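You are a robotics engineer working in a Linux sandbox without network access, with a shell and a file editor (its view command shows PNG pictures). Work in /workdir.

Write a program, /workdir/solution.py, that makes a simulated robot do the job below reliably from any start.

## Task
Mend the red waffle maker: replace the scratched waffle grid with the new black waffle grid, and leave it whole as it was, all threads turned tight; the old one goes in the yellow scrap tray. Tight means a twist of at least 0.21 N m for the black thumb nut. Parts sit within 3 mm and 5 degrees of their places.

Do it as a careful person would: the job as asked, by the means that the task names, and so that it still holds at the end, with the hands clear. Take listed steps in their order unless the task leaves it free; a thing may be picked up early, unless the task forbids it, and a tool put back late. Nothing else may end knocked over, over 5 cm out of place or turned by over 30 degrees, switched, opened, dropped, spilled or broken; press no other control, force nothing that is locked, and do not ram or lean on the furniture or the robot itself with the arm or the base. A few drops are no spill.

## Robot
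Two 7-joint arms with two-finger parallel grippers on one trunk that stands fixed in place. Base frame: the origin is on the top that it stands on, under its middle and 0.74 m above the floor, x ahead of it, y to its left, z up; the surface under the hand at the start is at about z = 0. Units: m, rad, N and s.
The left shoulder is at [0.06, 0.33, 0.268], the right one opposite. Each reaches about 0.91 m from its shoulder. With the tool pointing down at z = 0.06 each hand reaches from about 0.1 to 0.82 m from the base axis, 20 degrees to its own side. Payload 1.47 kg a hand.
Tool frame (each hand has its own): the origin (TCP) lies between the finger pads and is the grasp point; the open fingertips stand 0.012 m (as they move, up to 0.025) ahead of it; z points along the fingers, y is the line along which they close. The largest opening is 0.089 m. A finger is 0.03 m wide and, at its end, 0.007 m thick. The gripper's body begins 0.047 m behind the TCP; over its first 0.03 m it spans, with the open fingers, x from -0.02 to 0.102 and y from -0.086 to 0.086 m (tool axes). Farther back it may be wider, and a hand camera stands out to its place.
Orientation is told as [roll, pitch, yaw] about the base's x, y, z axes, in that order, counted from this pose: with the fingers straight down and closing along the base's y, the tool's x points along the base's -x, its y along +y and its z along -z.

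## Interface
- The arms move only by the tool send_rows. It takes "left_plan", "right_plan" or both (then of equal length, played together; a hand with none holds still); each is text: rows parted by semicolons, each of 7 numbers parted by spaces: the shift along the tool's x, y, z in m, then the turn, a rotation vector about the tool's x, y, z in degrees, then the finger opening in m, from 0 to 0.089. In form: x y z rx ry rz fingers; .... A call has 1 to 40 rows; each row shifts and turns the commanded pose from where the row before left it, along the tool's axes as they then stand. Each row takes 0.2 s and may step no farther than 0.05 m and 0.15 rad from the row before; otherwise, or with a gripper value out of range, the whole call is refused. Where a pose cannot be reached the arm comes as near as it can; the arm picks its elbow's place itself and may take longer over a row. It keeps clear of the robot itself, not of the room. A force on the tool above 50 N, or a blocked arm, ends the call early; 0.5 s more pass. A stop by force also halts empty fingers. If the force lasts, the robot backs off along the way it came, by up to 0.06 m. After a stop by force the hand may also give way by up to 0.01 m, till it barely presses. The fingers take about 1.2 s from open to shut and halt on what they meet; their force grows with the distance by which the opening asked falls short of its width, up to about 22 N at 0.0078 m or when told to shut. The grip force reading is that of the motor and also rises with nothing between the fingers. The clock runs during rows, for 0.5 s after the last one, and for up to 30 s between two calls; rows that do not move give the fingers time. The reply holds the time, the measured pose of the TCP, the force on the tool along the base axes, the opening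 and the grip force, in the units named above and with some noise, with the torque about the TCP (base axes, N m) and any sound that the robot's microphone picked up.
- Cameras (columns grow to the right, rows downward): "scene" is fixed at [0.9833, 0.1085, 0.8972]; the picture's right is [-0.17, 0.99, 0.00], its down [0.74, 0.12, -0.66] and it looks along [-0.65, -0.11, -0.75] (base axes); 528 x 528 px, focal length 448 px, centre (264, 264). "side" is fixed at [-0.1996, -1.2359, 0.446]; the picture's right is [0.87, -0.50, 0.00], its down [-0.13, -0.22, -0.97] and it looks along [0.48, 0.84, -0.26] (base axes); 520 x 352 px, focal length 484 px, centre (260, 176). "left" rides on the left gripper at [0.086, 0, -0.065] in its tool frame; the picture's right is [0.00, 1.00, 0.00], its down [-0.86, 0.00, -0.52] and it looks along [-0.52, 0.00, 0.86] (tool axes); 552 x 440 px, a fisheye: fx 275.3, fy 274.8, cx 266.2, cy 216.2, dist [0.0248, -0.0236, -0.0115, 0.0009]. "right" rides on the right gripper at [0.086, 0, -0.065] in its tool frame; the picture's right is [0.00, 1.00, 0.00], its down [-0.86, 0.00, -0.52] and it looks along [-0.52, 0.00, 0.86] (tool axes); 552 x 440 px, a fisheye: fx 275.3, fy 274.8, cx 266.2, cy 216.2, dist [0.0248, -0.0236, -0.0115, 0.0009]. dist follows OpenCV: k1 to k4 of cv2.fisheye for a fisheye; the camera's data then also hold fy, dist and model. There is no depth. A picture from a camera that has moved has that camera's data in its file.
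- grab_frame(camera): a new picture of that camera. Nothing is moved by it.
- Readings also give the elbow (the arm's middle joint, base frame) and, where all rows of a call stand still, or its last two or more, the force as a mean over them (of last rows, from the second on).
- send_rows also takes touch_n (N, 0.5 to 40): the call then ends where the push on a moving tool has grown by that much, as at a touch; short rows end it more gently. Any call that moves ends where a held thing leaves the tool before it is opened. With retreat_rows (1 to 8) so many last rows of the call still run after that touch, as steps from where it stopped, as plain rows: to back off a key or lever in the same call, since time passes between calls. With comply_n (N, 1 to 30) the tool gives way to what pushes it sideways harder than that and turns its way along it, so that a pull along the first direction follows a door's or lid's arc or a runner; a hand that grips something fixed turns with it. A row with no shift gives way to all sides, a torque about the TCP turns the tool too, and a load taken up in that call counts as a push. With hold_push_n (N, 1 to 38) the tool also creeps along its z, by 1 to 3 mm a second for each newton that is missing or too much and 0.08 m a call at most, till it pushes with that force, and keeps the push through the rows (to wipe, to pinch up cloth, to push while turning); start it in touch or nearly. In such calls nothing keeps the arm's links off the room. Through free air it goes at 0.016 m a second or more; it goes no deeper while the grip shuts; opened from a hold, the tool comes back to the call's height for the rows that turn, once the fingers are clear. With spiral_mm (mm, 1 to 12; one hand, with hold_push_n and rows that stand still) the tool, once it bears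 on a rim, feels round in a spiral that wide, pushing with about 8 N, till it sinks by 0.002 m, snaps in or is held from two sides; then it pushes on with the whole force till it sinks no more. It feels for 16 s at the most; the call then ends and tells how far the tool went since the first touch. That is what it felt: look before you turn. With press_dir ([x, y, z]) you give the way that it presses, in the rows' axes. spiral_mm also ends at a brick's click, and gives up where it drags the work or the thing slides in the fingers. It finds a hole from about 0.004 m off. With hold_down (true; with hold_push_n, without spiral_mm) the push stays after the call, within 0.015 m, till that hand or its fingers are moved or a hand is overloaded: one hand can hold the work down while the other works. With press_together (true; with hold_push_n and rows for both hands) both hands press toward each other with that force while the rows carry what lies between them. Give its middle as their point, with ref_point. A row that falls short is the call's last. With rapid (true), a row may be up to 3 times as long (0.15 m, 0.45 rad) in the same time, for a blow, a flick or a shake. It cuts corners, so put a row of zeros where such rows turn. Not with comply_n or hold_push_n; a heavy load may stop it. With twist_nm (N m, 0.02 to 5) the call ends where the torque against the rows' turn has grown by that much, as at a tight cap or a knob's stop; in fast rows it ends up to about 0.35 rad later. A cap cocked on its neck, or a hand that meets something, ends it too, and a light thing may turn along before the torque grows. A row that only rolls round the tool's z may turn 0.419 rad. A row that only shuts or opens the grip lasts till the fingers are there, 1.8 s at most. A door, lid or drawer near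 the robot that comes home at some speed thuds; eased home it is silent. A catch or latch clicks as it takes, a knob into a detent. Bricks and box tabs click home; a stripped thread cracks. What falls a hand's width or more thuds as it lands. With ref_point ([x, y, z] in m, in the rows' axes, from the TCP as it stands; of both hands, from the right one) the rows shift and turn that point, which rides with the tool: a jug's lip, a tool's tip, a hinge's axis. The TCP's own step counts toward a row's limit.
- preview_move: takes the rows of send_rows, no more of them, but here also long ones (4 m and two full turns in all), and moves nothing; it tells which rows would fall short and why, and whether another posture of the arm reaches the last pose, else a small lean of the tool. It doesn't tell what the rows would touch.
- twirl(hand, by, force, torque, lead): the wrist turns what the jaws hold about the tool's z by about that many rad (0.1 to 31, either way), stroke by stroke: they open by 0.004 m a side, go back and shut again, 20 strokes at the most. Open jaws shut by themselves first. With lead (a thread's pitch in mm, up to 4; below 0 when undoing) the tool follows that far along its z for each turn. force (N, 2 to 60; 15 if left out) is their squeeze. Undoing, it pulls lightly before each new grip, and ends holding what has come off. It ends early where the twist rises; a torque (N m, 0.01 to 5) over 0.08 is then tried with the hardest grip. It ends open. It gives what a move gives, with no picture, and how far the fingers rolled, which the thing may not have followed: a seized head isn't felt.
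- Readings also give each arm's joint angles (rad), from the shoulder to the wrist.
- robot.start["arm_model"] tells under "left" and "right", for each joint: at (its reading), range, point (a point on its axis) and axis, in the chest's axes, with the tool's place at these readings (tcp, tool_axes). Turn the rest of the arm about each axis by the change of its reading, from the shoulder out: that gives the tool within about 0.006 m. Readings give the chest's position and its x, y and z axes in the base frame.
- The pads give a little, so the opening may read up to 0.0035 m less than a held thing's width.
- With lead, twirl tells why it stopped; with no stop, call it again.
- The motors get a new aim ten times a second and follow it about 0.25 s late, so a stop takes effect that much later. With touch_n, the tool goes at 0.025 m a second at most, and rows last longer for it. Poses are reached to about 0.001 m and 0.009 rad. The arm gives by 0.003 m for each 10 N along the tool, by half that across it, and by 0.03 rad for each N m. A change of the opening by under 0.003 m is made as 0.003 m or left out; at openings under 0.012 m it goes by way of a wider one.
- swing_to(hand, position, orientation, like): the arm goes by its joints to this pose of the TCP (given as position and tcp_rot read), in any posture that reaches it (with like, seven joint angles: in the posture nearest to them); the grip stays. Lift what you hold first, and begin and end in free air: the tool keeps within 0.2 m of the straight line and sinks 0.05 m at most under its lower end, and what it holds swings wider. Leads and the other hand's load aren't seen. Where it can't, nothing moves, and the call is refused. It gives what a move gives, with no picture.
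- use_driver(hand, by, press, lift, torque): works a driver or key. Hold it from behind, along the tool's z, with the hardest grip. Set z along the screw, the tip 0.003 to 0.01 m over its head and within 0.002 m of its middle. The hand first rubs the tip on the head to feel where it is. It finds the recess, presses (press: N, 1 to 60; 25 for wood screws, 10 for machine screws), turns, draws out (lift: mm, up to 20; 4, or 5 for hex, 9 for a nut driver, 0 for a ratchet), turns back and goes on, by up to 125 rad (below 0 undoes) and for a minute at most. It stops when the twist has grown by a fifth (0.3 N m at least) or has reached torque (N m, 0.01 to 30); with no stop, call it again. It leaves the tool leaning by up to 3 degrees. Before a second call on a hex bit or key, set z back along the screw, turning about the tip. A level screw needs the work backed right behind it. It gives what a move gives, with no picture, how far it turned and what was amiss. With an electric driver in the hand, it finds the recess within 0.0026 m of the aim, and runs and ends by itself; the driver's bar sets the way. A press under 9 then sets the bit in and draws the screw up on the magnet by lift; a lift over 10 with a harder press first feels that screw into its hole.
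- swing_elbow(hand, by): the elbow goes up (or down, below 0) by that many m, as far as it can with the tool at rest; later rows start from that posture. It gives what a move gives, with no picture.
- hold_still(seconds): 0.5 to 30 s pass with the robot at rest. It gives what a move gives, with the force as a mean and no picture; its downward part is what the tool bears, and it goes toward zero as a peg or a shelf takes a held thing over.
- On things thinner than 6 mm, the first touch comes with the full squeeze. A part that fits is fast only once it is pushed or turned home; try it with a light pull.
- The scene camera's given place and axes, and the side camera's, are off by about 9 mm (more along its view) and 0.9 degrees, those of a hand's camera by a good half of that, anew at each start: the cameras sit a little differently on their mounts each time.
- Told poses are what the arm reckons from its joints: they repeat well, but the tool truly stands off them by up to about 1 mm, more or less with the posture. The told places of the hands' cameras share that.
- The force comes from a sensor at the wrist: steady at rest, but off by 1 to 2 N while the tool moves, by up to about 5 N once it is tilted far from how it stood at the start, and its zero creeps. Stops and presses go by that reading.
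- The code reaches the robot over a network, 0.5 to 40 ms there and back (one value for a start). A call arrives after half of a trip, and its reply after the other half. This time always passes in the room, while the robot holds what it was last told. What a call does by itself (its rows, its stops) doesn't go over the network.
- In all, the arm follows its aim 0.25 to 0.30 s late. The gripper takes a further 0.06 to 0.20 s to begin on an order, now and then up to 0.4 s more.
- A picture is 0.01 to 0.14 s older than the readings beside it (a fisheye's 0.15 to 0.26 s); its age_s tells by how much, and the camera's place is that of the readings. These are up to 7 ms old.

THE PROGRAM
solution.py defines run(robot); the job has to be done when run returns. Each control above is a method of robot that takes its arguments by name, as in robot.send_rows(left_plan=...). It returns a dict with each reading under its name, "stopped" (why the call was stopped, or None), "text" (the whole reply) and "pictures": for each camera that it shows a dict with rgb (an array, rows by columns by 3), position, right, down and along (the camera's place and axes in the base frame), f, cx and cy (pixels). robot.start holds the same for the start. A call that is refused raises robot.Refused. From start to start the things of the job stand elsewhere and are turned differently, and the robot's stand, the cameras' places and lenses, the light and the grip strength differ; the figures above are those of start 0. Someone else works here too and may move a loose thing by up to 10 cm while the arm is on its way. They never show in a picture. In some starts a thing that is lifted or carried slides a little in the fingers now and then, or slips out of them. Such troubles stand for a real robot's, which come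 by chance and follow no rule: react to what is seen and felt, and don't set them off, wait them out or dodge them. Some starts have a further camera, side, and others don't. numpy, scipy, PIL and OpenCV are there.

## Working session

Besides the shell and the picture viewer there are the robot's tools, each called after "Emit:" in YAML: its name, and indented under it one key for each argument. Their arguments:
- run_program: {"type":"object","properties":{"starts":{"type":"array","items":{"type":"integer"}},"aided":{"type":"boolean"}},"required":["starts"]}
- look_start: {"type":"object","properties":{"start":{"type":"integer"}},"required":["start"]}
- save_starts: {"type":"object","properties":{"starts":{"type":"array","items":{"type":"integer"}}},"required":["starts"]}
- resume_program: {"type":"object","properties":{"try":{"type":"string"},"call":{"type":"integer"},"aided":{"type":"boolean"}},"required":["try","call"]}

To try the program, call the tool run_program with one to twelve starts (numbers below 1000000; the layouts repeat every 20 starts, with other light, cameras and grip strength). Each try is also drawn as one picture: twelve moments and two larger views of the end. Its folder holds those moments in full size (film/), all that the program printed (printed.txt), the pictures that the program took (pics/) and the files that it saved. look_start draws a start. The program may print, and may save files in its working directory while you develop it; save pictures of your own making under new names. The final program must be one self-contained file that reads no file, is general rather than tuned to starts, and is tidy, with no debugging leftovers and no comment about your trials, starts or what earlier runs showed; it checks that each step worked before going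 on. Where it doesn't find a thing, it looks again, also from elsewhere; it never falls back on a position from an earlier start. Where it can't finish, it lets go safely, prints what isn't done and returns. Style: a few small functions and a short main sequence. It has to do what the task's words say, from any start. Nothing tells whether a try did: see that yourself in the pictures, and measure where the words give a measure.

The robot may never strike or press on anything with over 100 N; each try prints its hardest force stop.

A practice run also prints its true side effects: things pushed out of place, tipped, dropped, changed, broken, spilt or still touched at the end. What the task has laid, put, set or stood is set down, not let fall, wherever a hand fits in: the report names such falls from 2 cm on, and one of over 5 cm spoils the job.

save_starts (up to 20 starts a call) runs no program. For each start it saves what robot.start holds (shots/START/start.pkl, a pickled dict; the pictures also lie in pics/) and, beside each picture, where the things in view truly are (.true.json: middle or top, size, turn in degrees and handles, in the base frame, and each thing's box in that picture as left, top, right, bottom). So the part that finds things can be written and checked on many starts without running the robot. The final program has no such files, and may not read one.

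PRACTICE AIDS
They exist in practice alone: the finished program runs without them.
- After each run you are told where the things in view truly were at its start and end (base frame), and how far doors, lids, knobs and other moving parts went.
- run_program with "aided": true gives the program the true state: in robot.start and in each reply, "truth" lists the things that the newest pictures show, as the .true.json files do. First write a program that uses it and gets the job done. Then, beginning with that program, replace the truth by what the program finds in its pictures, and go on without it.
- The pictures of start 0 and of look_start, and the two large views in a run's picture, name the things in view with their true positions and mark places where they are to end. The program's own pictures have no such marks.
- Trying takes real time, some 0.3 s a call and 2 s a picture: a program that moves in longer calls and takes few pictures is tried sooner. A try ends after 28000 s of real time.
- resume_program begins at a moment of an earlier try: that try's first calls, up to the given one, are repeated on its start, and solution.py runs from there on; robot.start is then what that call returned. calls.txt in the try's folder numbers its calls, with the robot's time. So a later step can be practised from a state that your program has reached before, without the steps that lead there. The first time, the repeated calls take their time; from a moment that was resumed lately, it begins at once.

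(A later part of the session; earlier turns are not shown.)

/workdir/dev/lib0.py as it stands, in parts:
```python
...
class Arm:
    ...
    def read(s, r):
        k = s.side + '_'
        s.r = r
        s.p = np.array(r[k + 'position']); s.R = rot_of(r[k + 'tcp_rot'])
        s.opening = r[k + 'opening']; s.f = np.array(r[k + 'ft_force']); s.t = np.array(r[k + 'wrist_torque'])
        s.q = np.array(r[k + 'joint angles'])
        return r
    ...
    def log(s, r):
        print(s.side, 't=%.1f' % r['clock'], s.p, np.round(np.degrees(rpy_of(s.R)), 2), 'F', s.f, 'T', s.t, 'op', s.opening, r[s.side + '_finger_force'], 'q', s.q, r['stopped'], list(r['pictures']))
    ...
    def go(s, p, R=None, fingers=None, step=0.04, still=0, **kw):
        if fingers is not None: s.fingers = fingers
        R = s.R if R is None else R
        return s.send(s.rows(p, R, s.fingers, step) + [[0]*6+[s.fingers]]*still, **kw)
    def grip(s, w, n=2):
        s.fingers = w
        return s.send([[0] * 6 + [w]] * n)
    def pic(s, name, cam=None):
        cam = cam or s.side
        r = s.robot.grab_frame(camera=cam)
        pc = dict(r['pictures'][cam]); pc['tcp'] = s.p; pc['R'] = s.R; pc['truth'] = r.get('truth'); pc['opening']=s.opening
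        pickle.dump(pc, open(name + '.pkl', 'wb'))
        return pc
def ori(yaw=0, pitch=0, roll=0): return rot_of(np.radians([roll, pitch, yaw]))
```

View /workdir/tmp/a.png

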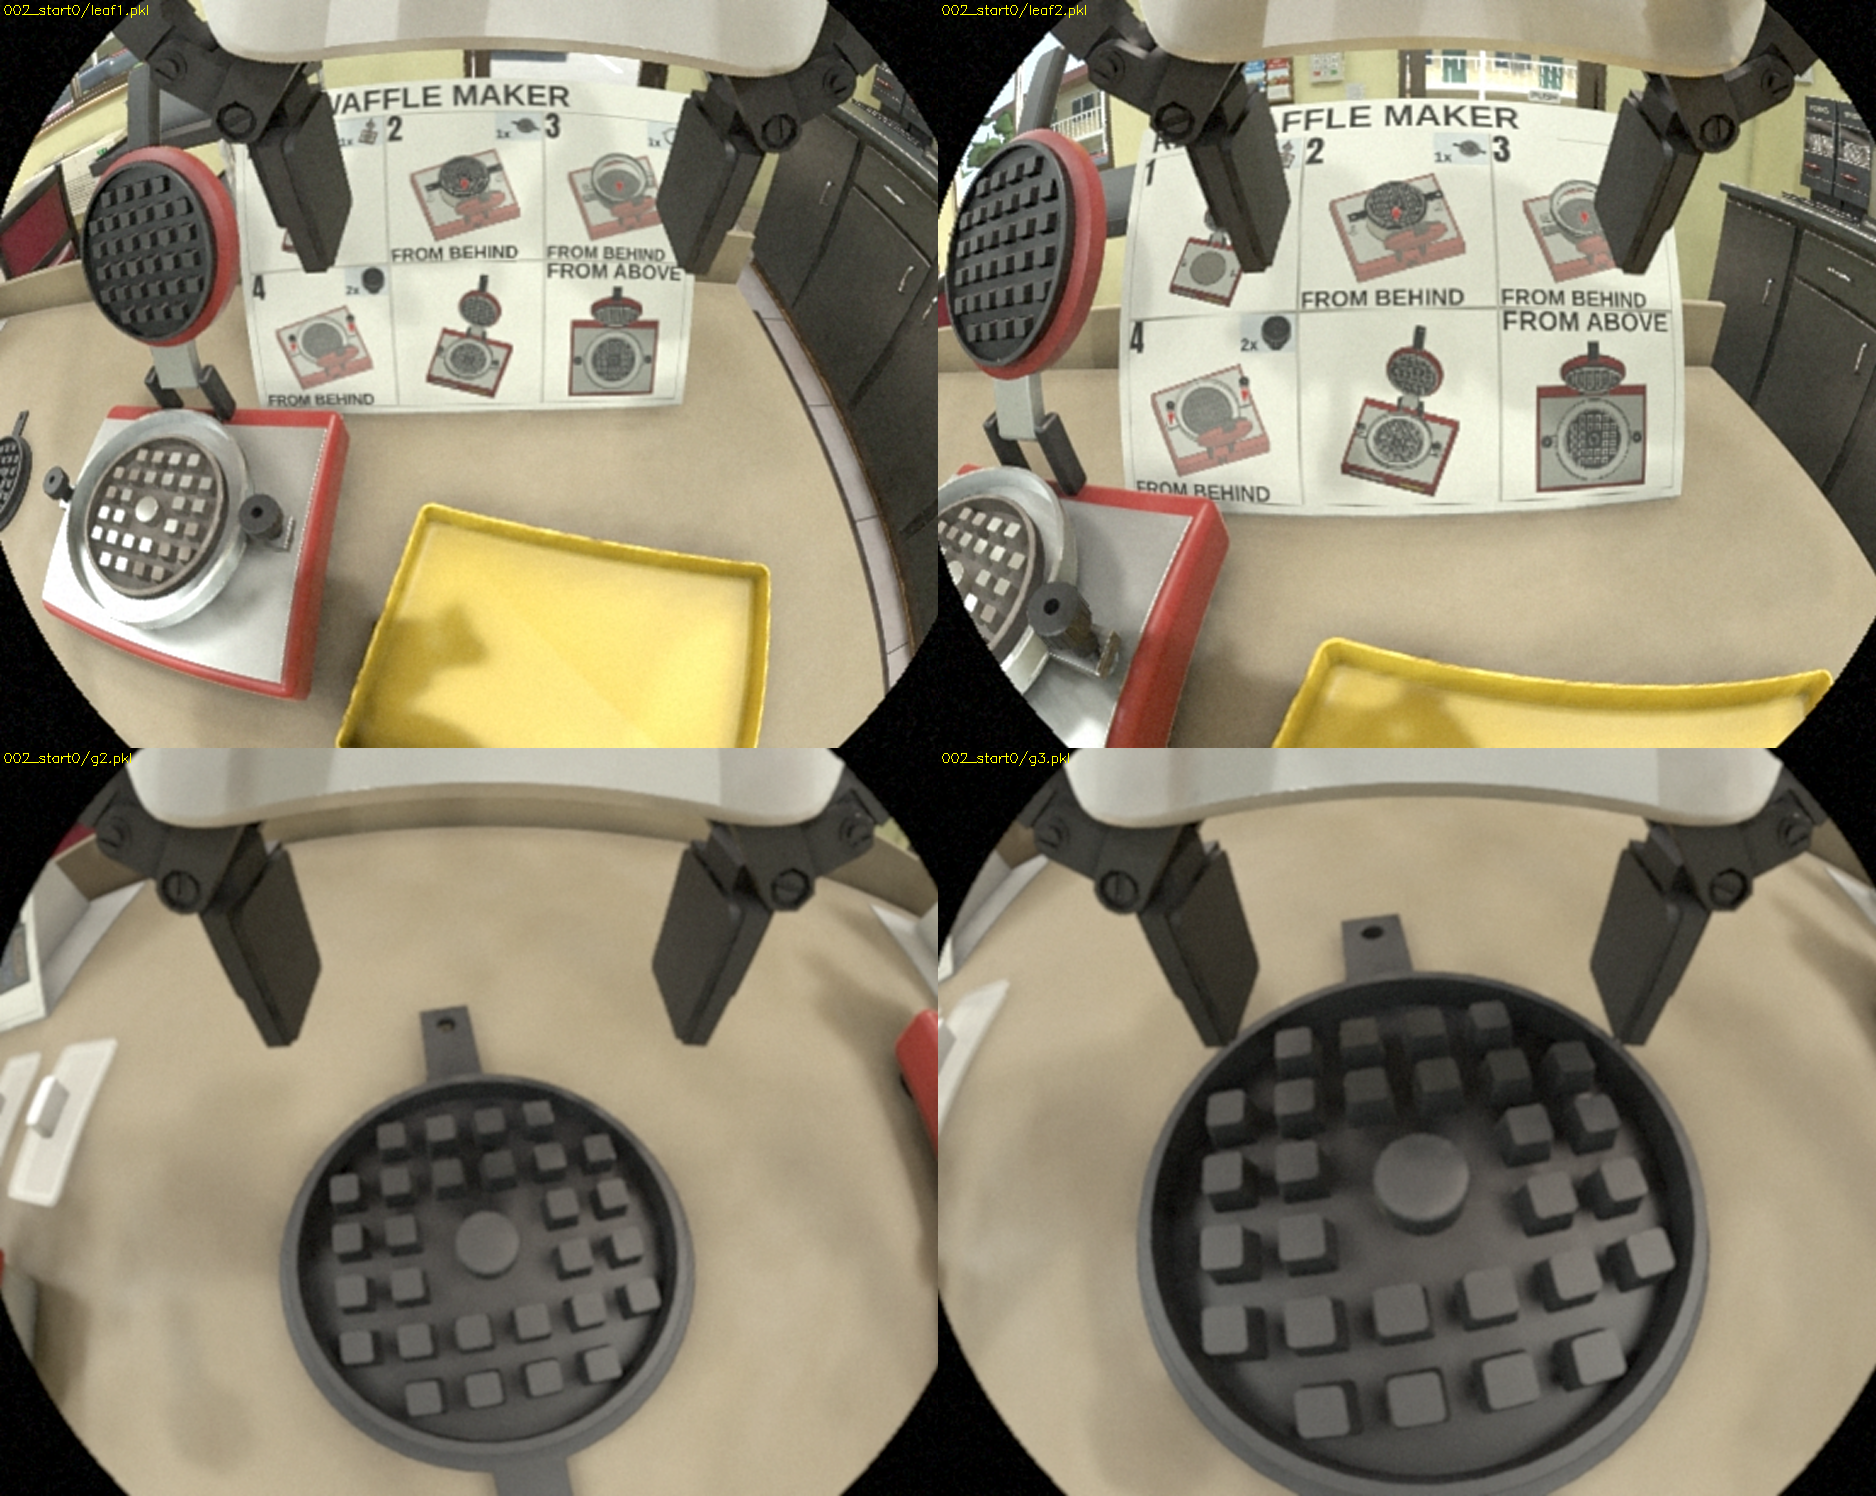

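View /workdir/tmp/b.png

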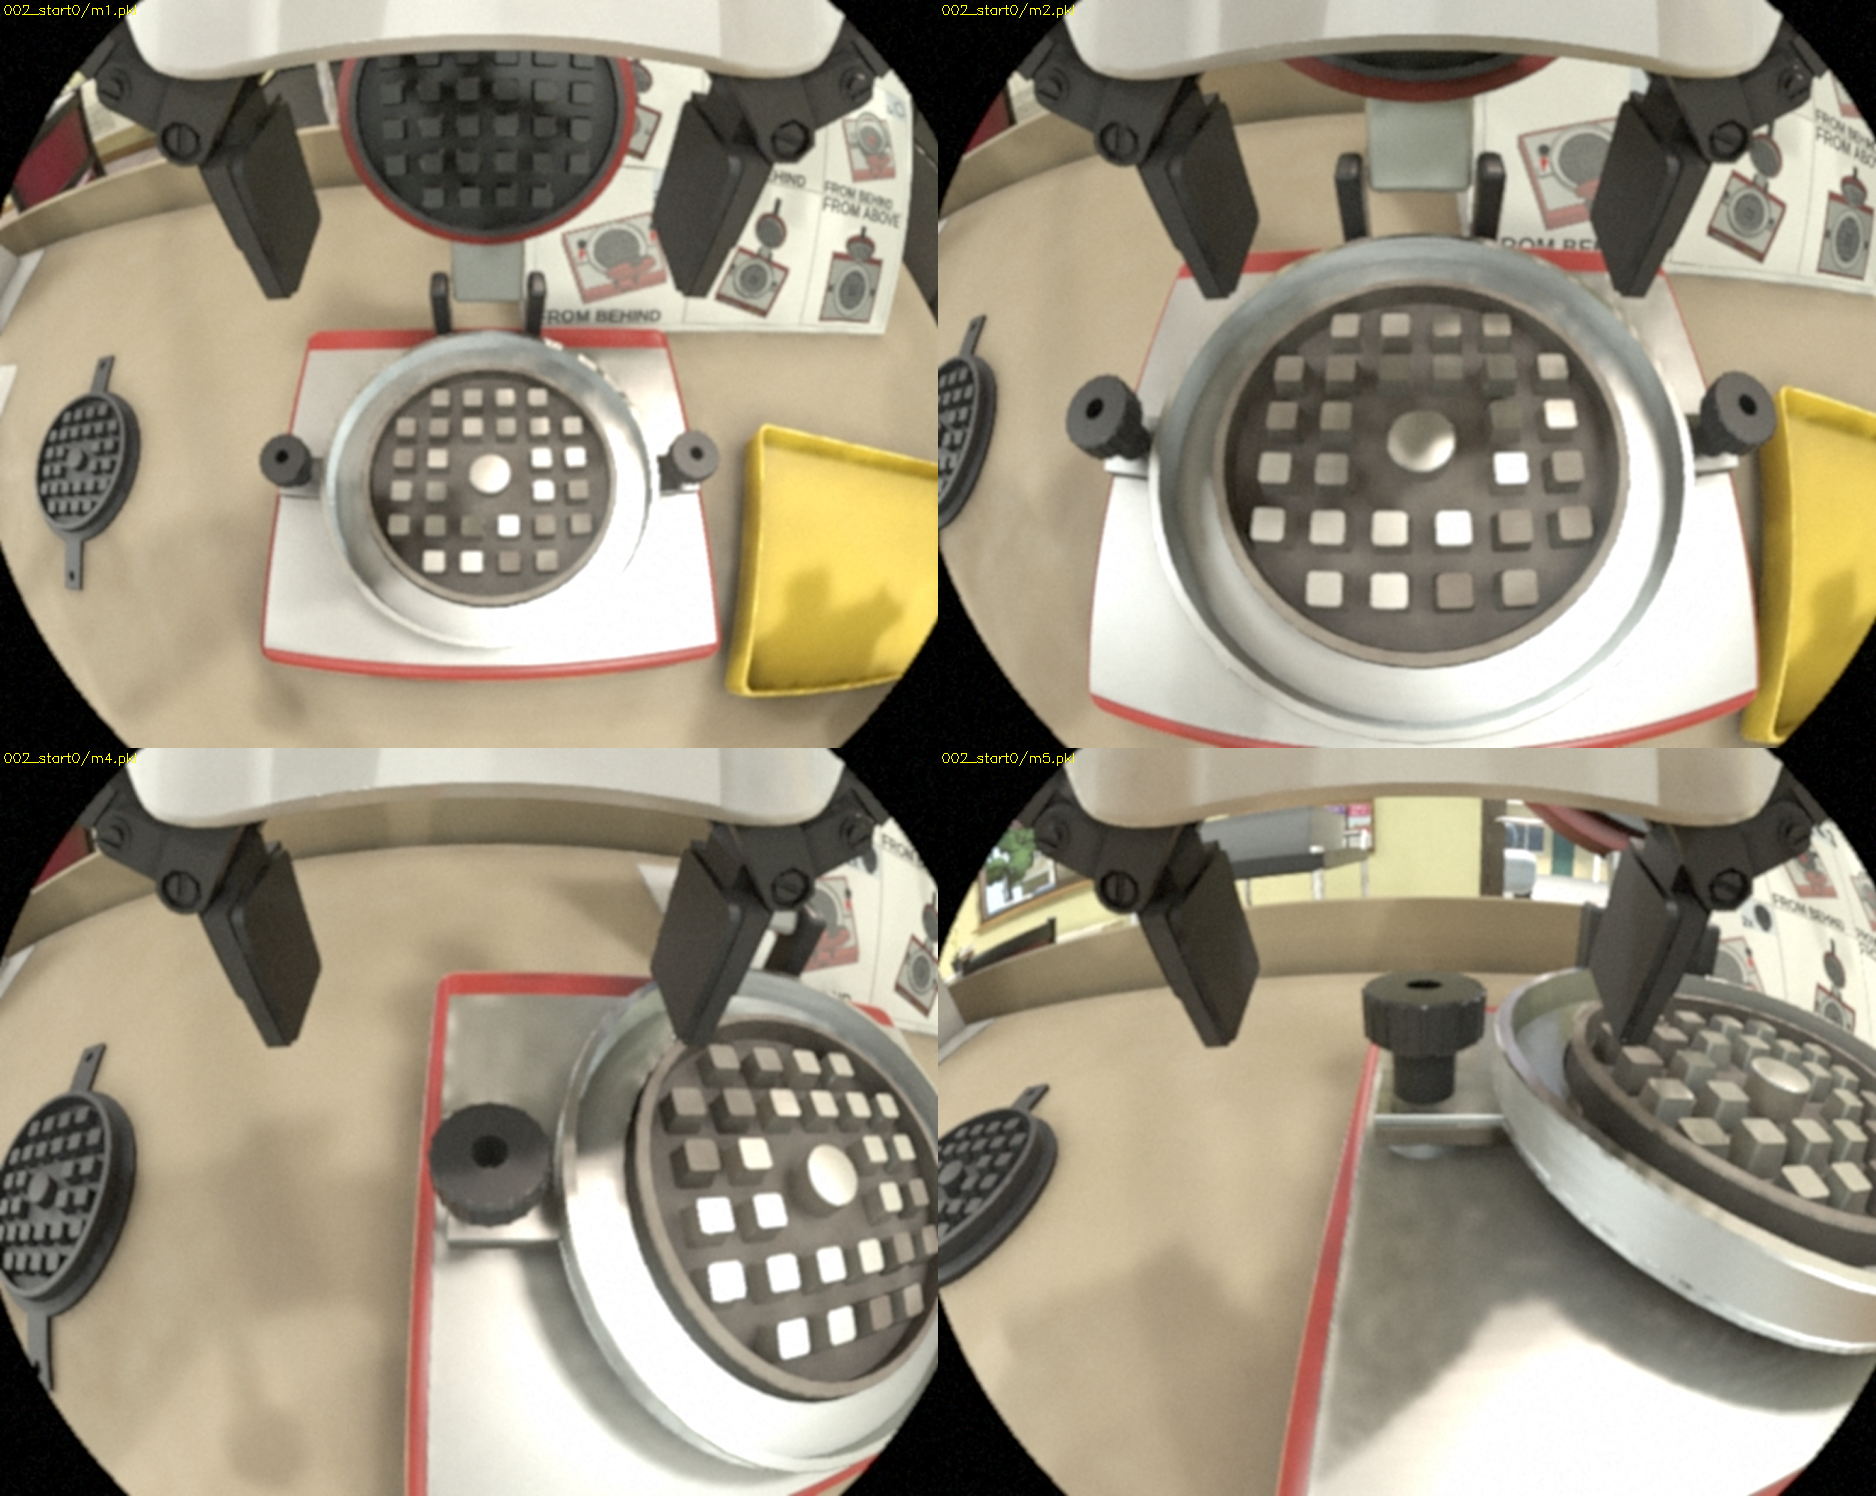

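```bash
cd /workdir; cat > dev/cam.py <<'E'
import numpy as np, cv2, pickle
def load(f): return pickle.load(open(f,'rb'))
def project(pc, P):
    d = np.asarray(P,float) - pc['position']
    x, y, z = d @ pc['right'], d @ pc['down'], d @ pc['along']
    if pc.get('model') == 'fisheye':
        r = np.hypot(x, y) + 1e-12; th = np.arctan2(r, z); k = pc['dist']; t2 = th*th
        s = th*(1+t2*(k[0]+t2*(k[1]+t2*(k[2]+t2*k[3]))))/r
    else: s = 1/z
    return np.stack([pc['cx']+pc['f']*x*s, pc['cy']+pc.get('fy',pc['f'])*y*s], -1)
def rect(pc, c, z, half, res, yaw=0):
    hx,hy=(half,half) if np.isscalar(half) else half
    a = np.arange(hx, -hx-1e-9, -res); b=np.arange(hy,-hy-1e-9,-res)
    X, Y = np.meshgrid(a, b, indexing='ij')
    co,si=np.cos(yaw),np.sin(yaw)
    uv = project(pc, np.stack([c[0]+co*X-si*Y, c[1]+si*X+co*Y, X*0+z], -1)).astype(np.float32)
    return cv2.remap(np.ascontiguousarray(pc['rgb'][...,::-1]), uv[...,0], uv[...,1], cv2.INTER_CUBIC)
def gridded(im,res,step=0.01,g=0.7):
    im=(255*(im/255.)**g).astype(np.uint8); h,w=im.shape[:2]
    n=step/res
    for i in range(-40,41):
        for j in range(-40,41):
            cv2.circle(im,(int(round((w-1)/2+i*n)),int(round((h-1)/2+j*n))),1,(0,0,255) if i%5==0 or j%5==0 else (0,255,0),-1)
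    return im
E
cat > tmp/r.py <<'E'
import sys; sys.path.insert(0,'dev')
from cam import *
D='runs/002_start0/'
res=0.0003
a=gridded(rect(load(D+'g2.pkl'),[.381,.38],.018,.135,res,np.radians(10)),res)
b=gridded(rect(load(D+'g1.pkl'),[.381,.38],.006,.135,res,np.radians(10)),res)
c=gridded(rect(load(D+'m2.pkl'),[.365,0],.085,.135,res),res)
d=gridded(rect(load(D+'m2.pkl'),[.365,0],.099,.135,res),res)
cv2.imwrite('tmp/a.png',np.vstack([np.hstack([a,b]),np.hstack([c,d])]))
E
python3 tmp/r.py
```

```text
(no output)
```

View /workdir/tmp/a.png

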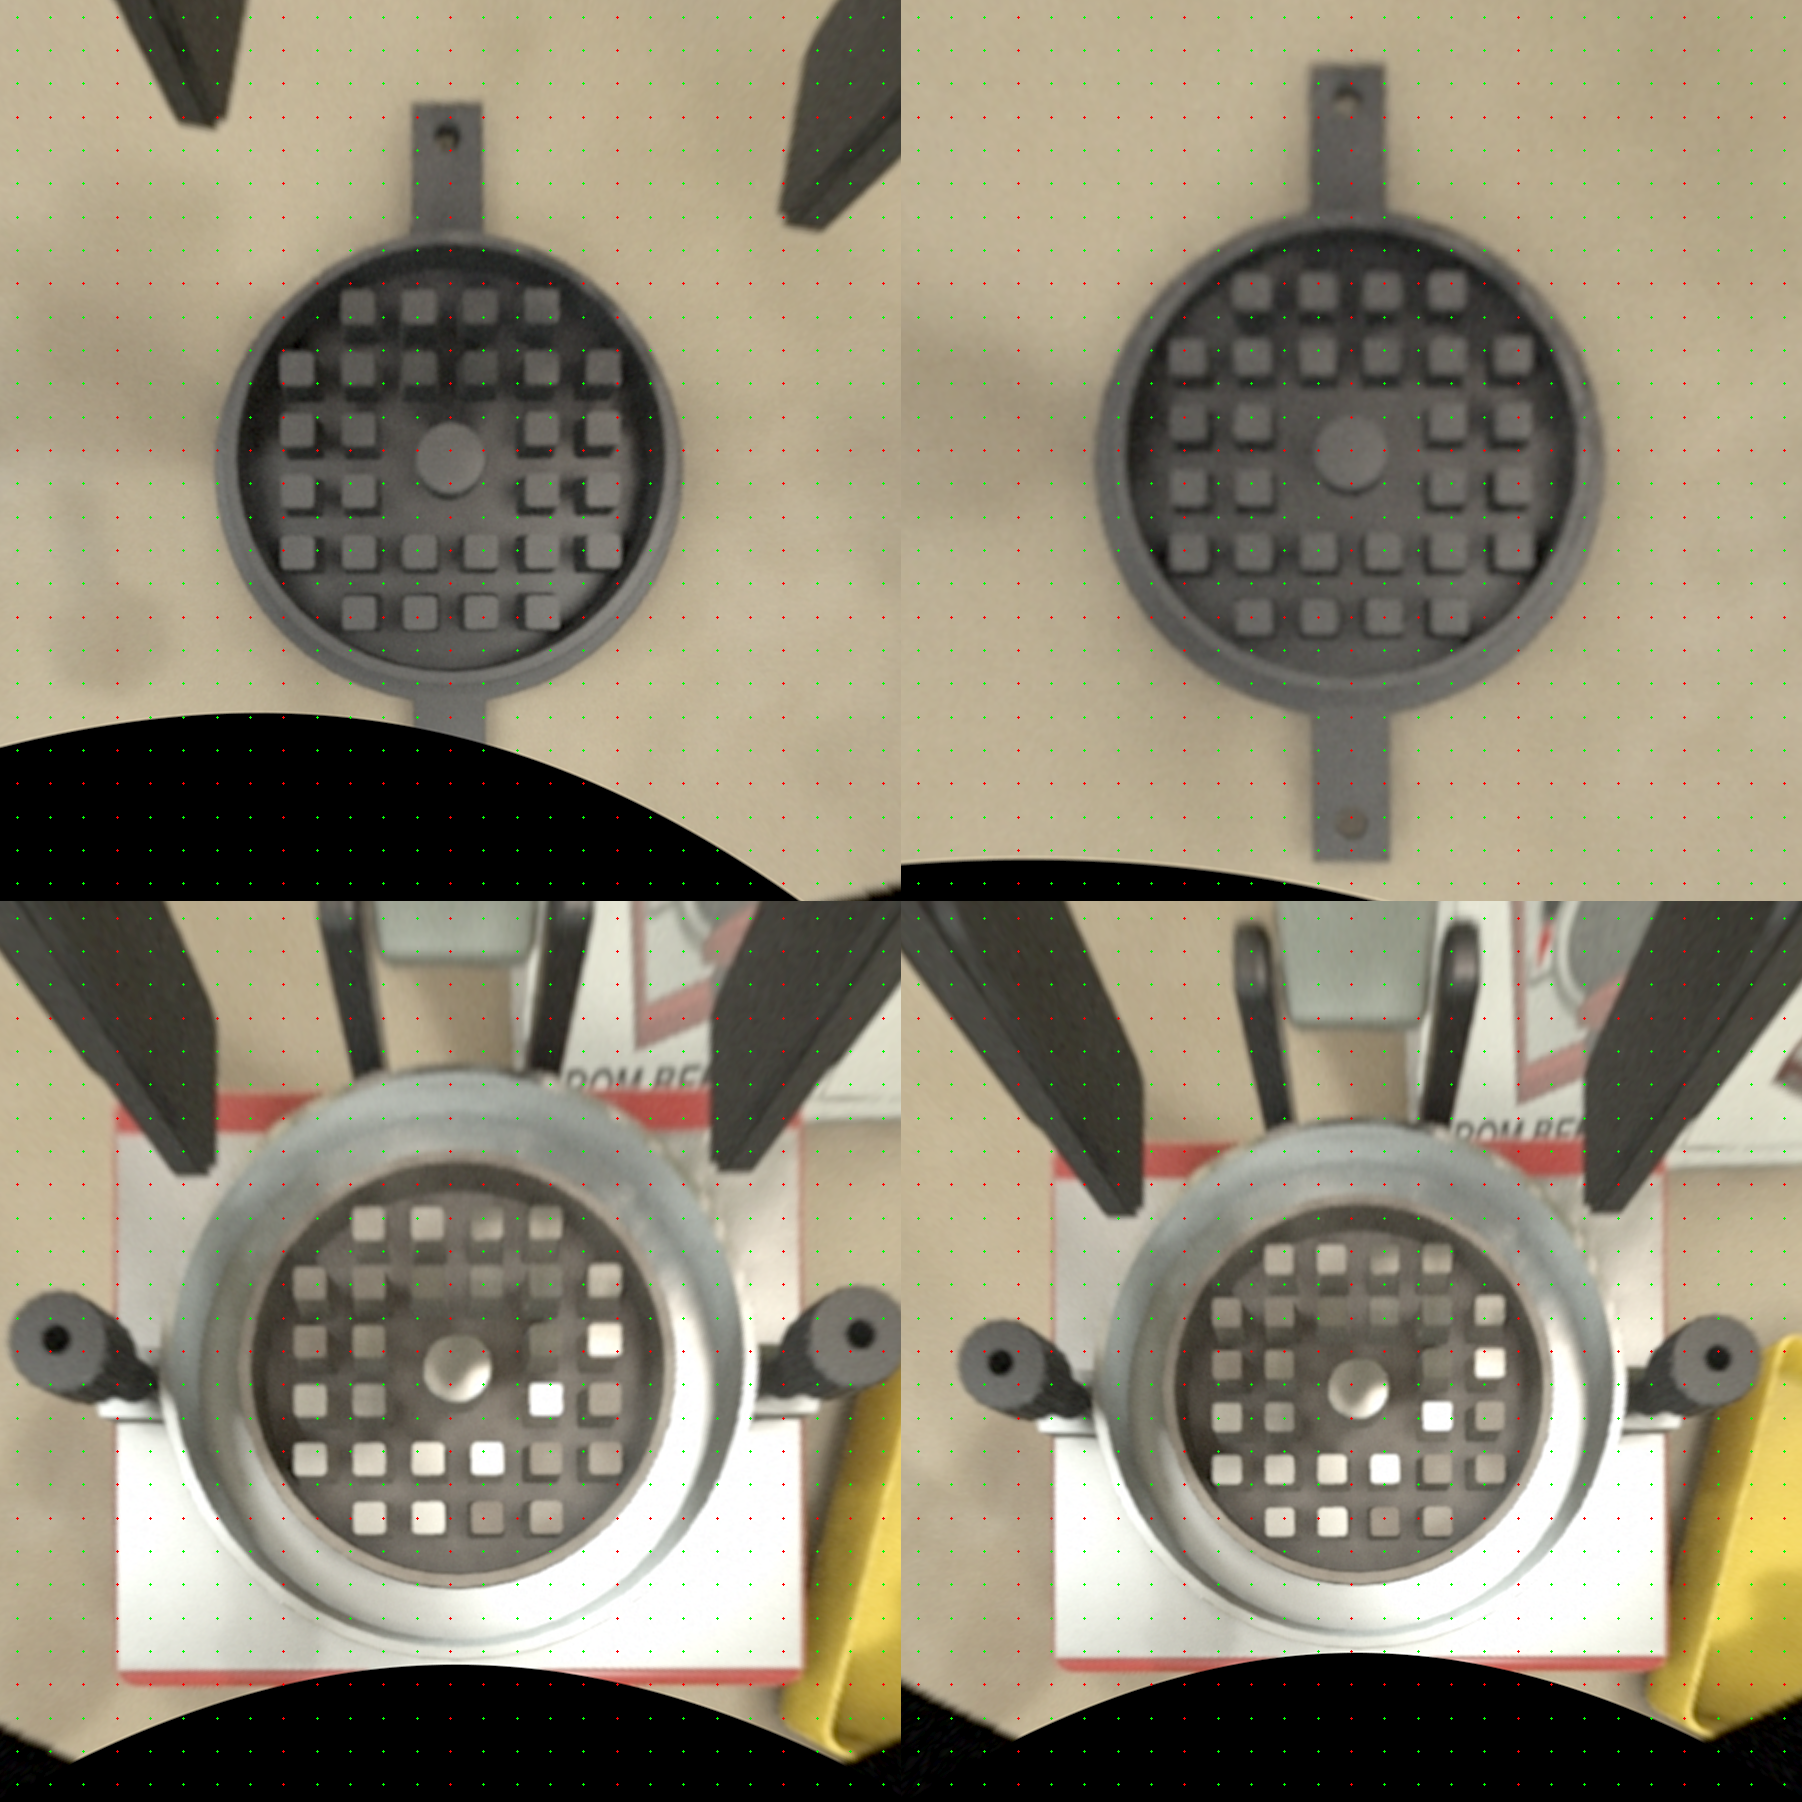

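```bash
cd /workdir; cat >> dev/lib0.py <<'E'
def extra(r):
    print('   >>', [l for l in r['text'].split('\n') if not l.startswith(('left_','right_','chest','clock'))])
def truth(robot, cam='scene', names=('nut','ring','grid')):
    r = robot.grab_frame(camera=cam)
    for t in r.get('truth') or []:
        if any(n in t['name'] for n in names): print('      TRUE', t['name'], t['centre'], t['yaw'], t['tilt'], t['foot_top_z'])
def fine(A, p, R, fingers=None):
    A.go(p, R, fingers, still=3); return A.go(p, R, fingers, still=1)
E
cat > dev/e2.py <<'E'
def run(robot):
    L, R = Arm(robot, 'left'), Arm(robot, 'right')
    R.go([0.33, -0.35, 0.30], ori(0), still=2)
    fine(L, [0.365, 0.11, 0.15], ori(0), 0.045)
    extra(fine(L, [0.365, 0.11, 0.1125], ori(0))); L.pic('n0')
    extra(L.grip(0.0)); L.pic('n1'); truth(robot)
    for i in range(4):
        r = L.read(robot.twirl(hand='left', by=-6.283, force=20, lead=-1.25)); L.log(r); extra(r); truth(robot)
        print({k:v for k,v in r.items() if k not in ('text','truth','pictures') and not k.startswith(('left_','right_','chest'))})
        L.pic('n2_%d'%i)
        if L.opening < 0.03: break
E
cat dev/lib0.py dev/e2.py > solution.py
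```

```text
(no output)
```

Emit:
run_program:
  starts: [0]
  aided: true

```text
start 0: the program ran to its end; ended at 144 s after 21 calls; force stops 0; side effects: none; picture: runs/003_start0/film.png
truly, at the start (base frame, m): black waffle grid middle [0.381, 0.38, 0.009], turned -170.0 degrees; batter drip ring middle [0.365, 0.0, 0.077], turned -90.0 degrees; black thumb nut middle [0.365, 0.11, 0.085], turned -90.0 degrees; black thumb nut middle [0.365, -0.11, 0.085], turned -90.0 degrees; scratched waffle grid middle [0.365, 0.0, 0.071], turned -90.0 degrees; scrap top [0.282, -0.316, 0.004], turned -105.0 degrees; red waffle maker lid middle [0.52, 0.0, 0.206], turned to 112.0 degrees (shut 0.0, open 112.0); waffle maker leaflet middle [0.617, -0.237, 0.133], turned -88.0 degrees; red waffle maker middle [0.37, 0.0, 0.055], turned -90.0 degrees; yellow scrap tray middle [0.282, -0.316, 0.015], turned -105.0 degrees
truly, at the end (base frame, m): black waffle grid middle [0.381, 0.38, 0.009], turned -170.0 degrees; batter drip ring middle [0.365, 0.0, 0.077], turned -90.0 degrees; black thumb nut middle [0.365, 0.11, 0.09], turned -91.0 degrees; black thumb nut middle [0.365, -0.11, 0.085], turned -90.0 degrees; scratched waffle grid middle [0.365, 0.0, 0.071], turned -90.0 degrees; scrap top [0.282, -0.316, 0.004], turned -105.0 degrees; red waffle maker middle [0.37, 0.0, 0.055], turned -90.0 degrees; red waffle maker lid middle [0.52, 0.0, 0.206], turned to 112.0 degrees (shut 0.0, open 112.0); yellow scrap tray middle [0.282, -0.316, 0.015], turned -105.0 degrees; waffle maker leaflet middle [0.617, -0.237, 0.133], turned -88.0 degrees
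truly, parts that move: red waffle maker lid turns from 0 (shut) to 112 (open) degrees: 112 at the start, 112 to 112 on the way, 112 at the end
-0.346  2.539 -0.072  0.73   0.677] None []
   >> ['fingers rolled: -6.283', 'strokes: 3']
      TRUE black waffle grid [0.381, 0.38, 0.009] -170.0 0 [0.0, 0.018]
      TRUE batter drip ring [0.365, 0.0, 0.077] -90.0 0 [0.068, 0.085]
      TRUE black thumb nut [0.365, 0.11, 0.086] -90.0 0 [0.072, 0.1]
      TRUE black thumb nut [0.365, -0.11, 0.085] -90.0 0 [0.071, 0.099]
      TRUE scratched waffle grid [0.365, 0.0, 0.071] -90.0 0 [0.062, 0.08]
{'stopped': None, 'clock': 33.8, 'fingers rolled': -6.283, 'strokes': 3}
left t=70.5 [0.3654 0.1101 0.1147] [-4.0000e-01  1.1000e-01 -1.7998e+02] F [ 0.2 -0.1 -0.4] T [0.   0.03 0.  ] op 0.0421 0.1 q [ 0.668 -0.127 -0.042  2.538 -0.017  0.733  0.639] None []
   >> ['fingers rolled: -6.283', 'strokes: 4']
      TRUE black waffle grid [0.381, 0.38, 0.009] -170.0 0 [0.0, 0.018]
      TRUE batter drip ring [0.365, 0.0, 0.077] -90.0 0 [0.068, 0.085]
      TRUE black thumb nut [0.365, 0.11, 0.087] -90.0 0 [0.073, 0.101]
      TRUE black thumb nut [0.365, -0.11, 0.085] -90.0 0 [0.071, 0.099]
      TRUE scratched waffle grid [0.365, 0.0, 0.071] -90.0 0 [0.062, 0.08]
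{'stopped': None, 'clock': 70.5, 'fingers rolled': -6.283, 'strokes': 4}
left t=107.5 [0.3653 0.1102 0.1156] [ -0.63   0.   179.62] F [ 0.3 -0.1 -0.1] T [0.   0.04 0.  ] op 0.0421 0.1 q [ 0.501 -0.129  0.127  2.536  0.01   0.74   0.613] None []
   >> ['fingers rolled: -6.283', 'strokes: 4']
      TRUE black waffle grid [0.381, 0.38, 0.009] -170.0 0 [0.0, 0.018]
      TRUE batter drip ring [0.365, 0.0, 0.077] -90.0 0 [0.068, 0.085]
      TRUE black thumb nut [0.365, 0.11, 0.089] -91.0 0 [0.075, 0.103]
      TRUE black thumb nut [0.365, -0.11, 0.085] -90.0 0 [0.071, 0.099]
      TRUE scratched waffle grid [0.365, 0.0, 0.071] -90.0 0 [0.062, 0.08]
{'stopped': None, 'clock': 107.5, 'fingers rolled': -6.283, 'strokes': 4}
left t=143.7 [0.3654 0.1101 0.1164] [  -0.69    0.   -179.91] F [ 0.3 -0.2 -0.2] T [0.02 0.03 0.  ] op 0.0421 0.0 q [ 0.408 -0.131  0.22   2.532  0.03   0.744  0.606] None []
   >> ['fingers rolled: -6.283', 'strokes: 4']
      TRUE black waffle grid [0.381, 0.38, 0.009] -170.0 0 [0.0, 0.018]
      TRUE batter drip ring [0.365, 0.0, 0.077] -90.0 0 [0.068, 0.085]
      TRUE black thumb nut [0.365, 0.11, 0.09] -91.0 0 [0.076, 0.104]
      TRUE black thumb nut [0.365, -0.11, 0.085] -90.0 0 [0.071, 0.099]
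      TRUE scratched waffle grid [0.365, 0.0, 0.071] -90.0 0 [0.062, 0.08]
{'stopped': None, 'clock': 143.7, 'fingers rolled': -6.283, 'strokes': 4}
```

```bash
cd /workdir; D=$(ls -d runs/*/ | tail -1); grep -v "grid\|ring \[" $D/printed.txt | cut -c1-700
```

```text
right t=2.2 [ 0.3296 -0.3499  0.2999] [ 0.   -0.11  0.  ] F [0.  0.2 0. ] T [-0.03  0.01  0.  ] op 0.0889 0.1 q [ 1.011 -1.04  -0.656  2.405 -0.557  1.656 -2.555] None []
left t=4.6 [0.3653 0.1104 0.1501] [-0.11  0.    0.11] F [ 0.2  0.2 -0.1] T [-0.03  0.04  0.  ] op 0.0446 0.1 q [ 1.672 -0.389 -1.021  2.482 -0.421  0.915 -2.187] None []
left t=5.5 [0.3655 0.1093 0.1501] [0.   0.   0.11] F [ 0.3  0.2 -0.2] T [-0.02  0.04  0.01] op 0.0446 0.0 q [ 1.676 -0.386 -1.023  2.48  -0.417  0.913 -2.187] None []
left t=6.9 [0.3645 0.1105 0.1123] [0.   0.   0.11] F [ 0.2 -0.2 -0.1] T [0.03 0.02 0.  ] op 0.0446 0.1 q [ 1.759 -0.291 -1.141  2.534 -0.386  0.77  -2.222] None []
left t=7.9 [0.3645 0.1104 0.1123] [-0.11  0.   -0.4 ] F [0.3 0.  0. ] T [-0.01  0.05  0.  ] op 0.0446 0.1 q [ 1.759 -0.293 -1.143  2.534 -0.386  0.77  -2.231] None []
   >> ["left joints allow a turn about the tool's z of: [1.222, -5.411]"]
left t=9.5 [0.3648 0.1105 0.1122] [ 0.    0.11 -0.4 ] F [-1.2  2.9  1.2] T [-0.06  0.03  0.  ] op 0.0281 21.9 q [ 1.763 -0.29  -1.145  2.532 -0.382  0.771 -2.234] None []
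   >> ["left joints allow a turn about the tool's z of: [1.222, -5.411]"]
      TRUE black thumb nut [0.365, 0.11, 0.085] -90.0 0 [0.071, 0.099]
      TRUE black thumb nut [0.365, -0.11, 0.085] -90.0 0 [0.071, 0.099]
left t=33.8 [0.3654 0.1103 0.1137] [ -0.23   0.   179.91] F [0.5 0.  0.1] T [0.01 0.07 0.  ] op 0.0421 0.1 q [ 0.969 -0.133 -0.346  2.539 -0.072  0.73   0.677] None []
   >> ['fingers rolled: -6.283', 'strokes: 3']
      TRUE black thumb nut [0.365, 0.11, 0.086] -90.0 0 [0.072, 0.1]
      TRUE black thumb nut [0.365, -0.11, 0.085] -90.0 0 [0.071, 0.099]
{'stopped': None, 'clock': 33.8, 'fingers rolled': -6.283, 'strokes': 3}
left t=70.5 [0.3654 0.1101 0.1147] [-4.0000e-01  1.1000e-01 -1.7998e+02] F [ 0.2 -0.1 -0.4] T [0.   0.03 0.  ] op 0.0421 0.1 q [ 0.668 -0.127 -0.042  2.538 -0.017  0.733  0.639] None []
   >> ['fingers rolled: -6.283', 'strokes: 4']
      TRUE black thumb nut [0.365, 0.11, 0.087] -90.0 0 [0.073, 0.101]
      TRUE black thumb nut [0.365, -0.11, 0.085] -90.0 0 [0.071, 0.099]
{'stopped': None, 'clock': 70.5, 'fingers rolled': -6.283, 'strokes': 4}
left t=107.5 [0.3653 0.1102 0.1156] [ -0.63   0.   179.62] F [ 0.3 -0.1 -0.1] T [0.   0.04 0.  ] op 0.0421 0.1 q [ 0.501 -0.129  0.127  2.536  0.01   0.74   0.613] None []
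   >> ['fingers rolled: -6.283', 'strokes: 4']
      TRUE black thumb nut [0.365, 0.11, 0.089] -91.0 0 [0.075, 0.103]
      TRUE black thumb nut [0.365, -0.11, 0.085] -90.0 0 [0.071, 0.099]
{'stopped': None, 'clock': 107.5, 'fingers rolled': -6.283, 'strokes': 4}
left t=143.7 [0.3654 0.1101 0.1164] [  -0.69    0.   -179.91] F [ 0.3 -0.2 -0.2] T [0.02 0.03 0.  ] op 0.0421 0.0 q [ 0.408 -0.131  0.22   2.532  0.03   0.744  0.606] None []
   >> ['fingers rolled: -6.283', 'strokes: 4']
      TRUE black thumb nut [0.365, 0.11, 0.09] -91.0 0 [0.076, 0.104]
      TRUE black thumb nut [0.365, -0.11, 0.085] -90.0 0 [0.071, 0.099]
{'stopped': None, 'clock': 143.7, 'fingers rolled': -6.283, 'strokes': 4}
```

```bash
cd /workdir; cat > dev/lib1.py <<'E'
import numpy as np, pickle
from scipy.spatial.transform import Rotation as Rot
np.set_printoptions(suppress=True, linewidth=200, precision=4)
R0 = np.diag([-1.0, 1.0, -1.0])
def rot_of(rpy): return Rot.from_euler('xyz', rpy).as_matrix() @ R0
def rpy_of(R): return Rot.from_matrix(R @ R0).as_euler('xyz')
class Arm:
    def __init__(s, robot, side):
        s.robot, s.side = robot, side
        s.read(robot.start); s.fingers = s.opening if s.opening < 0.088 else 0.089
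        if robot.start[side+'_finger_force']>10: s.fingers=0
        s.sync()
    def sync(s): s.cp, s.cR = s.p.copy(), s.R.copy()
    def read(s, r):
        k = s.side + '_'
        s.r = r
        s.p = np.array(r[k + 'position']); s.R = rot_of(r[k + 'tcp_rot'])
        s.opening = r[k + 'opening']; s.f = np.array(r[k + 'ft_force']); s.t = np.array(r[k + 'wrist_torque'])
        s.q = np.array(r[k + 'joint angles'])
        return r
    def send(s, rows, **kw):
        txt = '; '.join(' '.join('%.6f' % v for v in row) for row in rows)
        for row in rows:
            s.cp = s.cp + s.cR @ row[:3]; s.cR = s.cR @ Rot.from_rotvec(np.radians(row[3:6])).as_matrix()
        r = s.read(s.robot.send_rows(**{s.side + '_plan': txt}, **kw))
        s.log(r, str(kw or ''))
        if r['stopped'] or 'hold_push_n' in kw or 'comply_n' in kw: s.sync()
        return r
    def call(s, name, **kw):
        r = s.read(getattr(s.robot, name)(hand=s.side, **kw)); s.log(r, name+str(kw)); s.sync(); 
        if name=='twirl': s.fingers = 0 if r[s.side + '_finger_force']>5 else s.opening
        return r
    def log(s, r, what=''):
        print(s.side, 't=%.1f' % r['clock'], s.p, 'e', np.round(1000*(s.p-s.cp),1), np.round(np.degrees(rpy_of(s.R)), 2), 'F', s.f, 'T', s.t, 'op', s.opening, r[s.side + '_finger_force'], 'q', s.q.round(2), r['stopped'], what)
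        x=[l for l in r['text'].split('\n') if not l.startswith(('left_','right_','chest','clock')) and 'joints allow' not in l]
        if x: print('   >>', x)
    def rows(s, p, R, fingers, step=0.04, turn=0.13):
        d = np.array(p) - s.cp
        rv = Rot.from_matrix(s.cR.T @ R).as_rotvec()
        n = int(max(1, np.ceil(np.linalg.norm(d) / step), np.ceil(np.linalg.norm(rv) / turn)))
        out = []
        for i in range(n):
            Ri = s.cR @ Rot.from_rotvec(rv * i / n).as_matrix()
            out.append([*(Ri.T @ d / n), *np.degrees(rv / n), fingers])
        return out
    def go(s, p, R=None, fingers=None, step=0.04, still=1, **kw):
        if fingers is not None: s.fingers = fingers
        R = s.cR if R is None else R
        return s.send(s.rows(p, R, s.fingers, step) + [[0]*6+[s.fingers]]*still, **kw)
    def by(s, d, **kw): return s.go(s.cp+d, **kw)
    def roll(s, deg, rate=22, **kw):
        n=int(np.ceil(abs(deg)/rate)) or 1
        return s.send([[0,0,0,0,0,deg/n,s.fingers]]*n, **kw)
    def grip(s, w, n=3, **kw):
        s.fingers = w
        return s.send([[0] * 6 + [w]] * n, **kw)
    def pic(s, name, cam=None):
        cam = cam or s.side
        r = s.robot.grab_frame(camera=cam)
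        pc = dict(r['pictures'][cam]); pc['tcp'] = s.p; pc['R'] = s.R; pc['truth'] = r.get('truth'); pc['opening']=s.opening
        pickle.dump(pc, open(name + '.pkl', 'wb'))
        return pc
def ori(yaw=0, pitch=0, roll=0): return rot_of(np.radians([roll, pitch, yaw]))
def truth(robot, *names, cam='scene'):
    r = robot.grab_frame(camera=cam); out=[]
    for t in r.get('truth') or []:
        if any(n in t['name'] for n in names): print('      TRUE', t['name'], t['centre'], t['yaw'], t['tilt'], t['foot_top_z']); out.append(t)
    return out
E
cat > dev/e3.py <<'E'
def run(robot):
    L, R = Arm(robot, 'left'), Arm(robot, 'right')
    print(robot.grab_frame(camera='left').keys())
    R.go([0.33, -0.4, 0.30], ori(0), still=2)
    for A,sg in ((L,1),(R,-1)):
        A.go([0.365, sg*0.11, 0.15], ori(0), 0.045)
        A.go([0.365, sg*0.11, 0.1125], ori(0))
        for i in range(4):
            r=A.call('twirl', by=-31, force=20, lead=-1.25); truth(robot,'nut')
            print(r.keys())
            if A.opening < 0.032: break
        A.by([0,0,0.03], step=0.01, still=3); truth(robot,'nut'); A.pic('h1'+A.side)
        yaw=np.degrees(rpy_of(A.cR)[2])
        A.roll(yaw%360 if yaw%360<300 else yaw); A.pic('h2'+A.side)
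        A.go([0.28, sg*0.11, 0.13], ori(0)); A.pic('h3'+A.side)
        A.go([0.28, sg*0.11, 0.08], step=0.004, touch_n=2); truth(robot,'nut')
        A.grip(0, 4)
        A.grip(0.05); truth(robot,'nut'); A.pic('h4'+A.side)
        A.go([0.28, sg*0.11, 0.13], ori(0), 0.089)
        A.go([0.365, sg*0.11, 0.125], ori(0)); A.pic('s1'+A.side)
        A.go([0.365, sg*0.11, 0.105], ori(0,-25)); A.pic('s2'+A.side)
        A.go([0.365, sg*0.11, 0.2], ori(0))
        A.go([0.365, 0, 0.2], ori(0)); A.pic('s3'+A.side)
        A.go([0.33, sg*0.4, 0.3], ori(0))
E
cat dev/lib1.py dev/e3.py > solution.py
```

```text
(no output)
```

Emit:
run_program:
  starts: [0]
  aided: true

```text
start 0: the program ran to its end; ended at 410 s after 62 calls; force stops 0; side effects: none; picture: runs/004_start0/film.png
truly, at the start (base frame, m): black waffle grid middle [0.381, 0.38, 0.009], turned -170.0 degrees; batter drip ring middle [0.365, 0.0, 0.077], turned -90.0 degrees; black thumb nut middle [0.365, 0.11, 0.085], turned -90.0 degrees; black thumb nut middle [0.365, -0.11, 0.085], turned -90.0 degrees; scratched waffle grid middle [0.365, 0.0, 0.071], turned -90.0 degrees; scrap top [0.282, -0.316, 0.004], turned -105.0 degrees; red waffle maker lid middle [0.52, 0.0, 0.206], turned to 112.0 degrees (shut 0.0, open 112.0); waffle maker leaflet middle [0.617, -0.237, 0.133], turned -88.0 degrees; red waffle maker middle [0.37, 0.0, 0.055], turned -90.0 degrees; yellow scrap tray middle [0.282, -0.316, 0.015], turned -105.0 degrees
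truly, at the end (base frame, m): black waffle grid middle [0.381, 0.38, 0.009], turned -170.0 degrees; batter drip ring middle [0.365, 0.0, 0.077], turned -90.0 degrees; black thumb nut middle [0.28, 0.109, 0.071], turned 87.0 degrees; black thumb nut middle [0.28, -0.11, 0.071], turned -93.0 degrees; scratched waffle grid middle [0.365, 0.0, 0.071], turned -90.0 degrees; scrap top [0.282, -0.316, 0.004], turned -105.0 degrees; yellow scrap tray middle [0.282, -0.316, 0.015], turned -105.0 degrees; strawberry pan middle [0.295, 0.631, 0.03], turned -90.0 degrees; topping lid middle [0.44, 0.631, 0.013], turned -90.0 degrees; waffle maker leaflet middle [0.617, -0.237, 0.133], turned -88.0 degrees; topping lid middle [0.44, 0.723, 0.013], turned -90.0 degrees
truly, parts that move: red waffle maker lid turns from 0 (shut) to 112 (open) degrees: 112 at the start, 112 to 112 on the way, 112 at the end
0.97  2.48 -0.41  0.92 -2.19] None 
right t=393.9 [ 0.2793 -0.1103  0.1304] e [-0.7 -0.3  0.4] [0.   0.   0.11] F [0.1 0.5 0.1] T [-0.08  0.    0.  ] op 0.0281 21.9 q [ 1.56 -0.55 -0.79  2.71 -0.49  0.9  -1.97] None 
right t=396.6 [ 0.2797 -0.1095  0.0976] e [-0.3  0.5 17.6] [-0.11  0.    0.11] F [-0.2 -0.1  0.9] T [-0.03 -0.01  0.  ] op 0.0281 22.1 q [ 1.58 -0.44 -0.85  2.75 -0.49  0.75 -1.99] stopped in row 11 (right hand): the force on the tool changed by as much as was asked; the commanded pose now lies on the row's line, as far along as the tool got {'touch_n': 2}
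   >> ["stopped in row 11 (right hand): the force on the tool changed by as much as was asked; the commanded pose now lies on the row's line, as far along as the tool got"]
      TRUE black thumb nut [0.28, 0.109, 0.071] 87.0 0 [0.057, 0.085]
      TRUE black thumb nut [0.28, -0.11, 0.071] -93.0 1 [0.057, 0.085]
right t=398.0 [ 0.2799 -0.1094  0.0976] e [0.2 0.1 0. ] [-0.11  0.    0.11] F [0.  0.3 0.1] T [-0.05 -0.01  0.  ] op 0.0281 22.1 q [ 1.58 -0.44 -0.85  2.75 -0.49  0.75 -1.99] None 
right t=399.7 [ 0.2799 -0.1094  0.0975] e [ 0.2  0.1 -0.1] [-0.11  0.    0.11] F [0.  0.2 0.1] T [-0.03  0.    0.  ] op 0.05 0.1 q [ 1.58 -0.44 -0.85  2.75 -0.49  0.75 -1.99] None 
      TRUE black thumb nut [0.28, 0.109, 0.071] 87.0 0 [0.057, 0.085]
      TRUE black thumb nut [0.28, -0.11, 0.071] -93.0 0 [0.057, 0.085]
right t=400.8 [ 0.2798 -0.1108  0.1299] e [-0.2 -0.8 -0.1] [0.   0.   0.11] F [0.  0.3 0. ] T [-0.04  0.    0.  ] op 0.0889 0.1 q [ 1.55 -0.55 -0.78  2.72 -0.49  0.89 -1.98] None 
right t=402.3 [ 0.3651 -0.1104  0.1247] e [ 0.1 -0.4 -0.3] [-0.11  0.    0.11] F [0.  0.3 0. ] T [-0.04  0.    0.  ] op 0.0889 0.1 q [ 1.68 -0.3  -1.06  2.52 -0.36  0.81 -2.24] None 
right t=403.9 [ 0.365  -0.1109  0.1045] e [ 0.  -0.9 -0.5] [  0.23 -24.98   0.  ] F [-0.2  0.4  0.1] T [-0.06 -0.03 -0.02] op 0.0889 0.2 q [ 1.34 -0.28 -0.7   2.75 -1.1   0.48 -1.55] None 
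right t=405.5 [ 0.3646 -0.1103  0.1997] e [-0.4 -0.3 -0.3] [ 0.11 -0.23 -0.11] F [ 0.1  0.1 -0.1] T [-0.01  0.01  0.  ] op 0.0889 0.0 q [ 1.58 -0.46 -0.88  2.4  -0.4   1.07 -2.18] None 
right t=407.0 [ 0.3654 -0.0003  0.1995] e [ 0.4 -0.3 -0.5] [ 0.34 -0.11 -0.11] F [0.  0.2 0.5] T [-0.03 -0.01  0.01] op 0.0889 0.1 q [ 1.78 -0.07 -0.94  2.17 -0.06  1.01 -2.27] None 
right t=410.0 [ 0.3294 -0.4014  0.2989] e [-0.6 -1.4 -1.1] [ 0.4  -0.06 -0.23] F [-0.1  0.3  0.3] T [-0.05 -0.02  0.  ] op 0.0889 0.1 q [ 1.06 -1.18 -0.74  2.37 -0.69  1.78 -2.58] None
```

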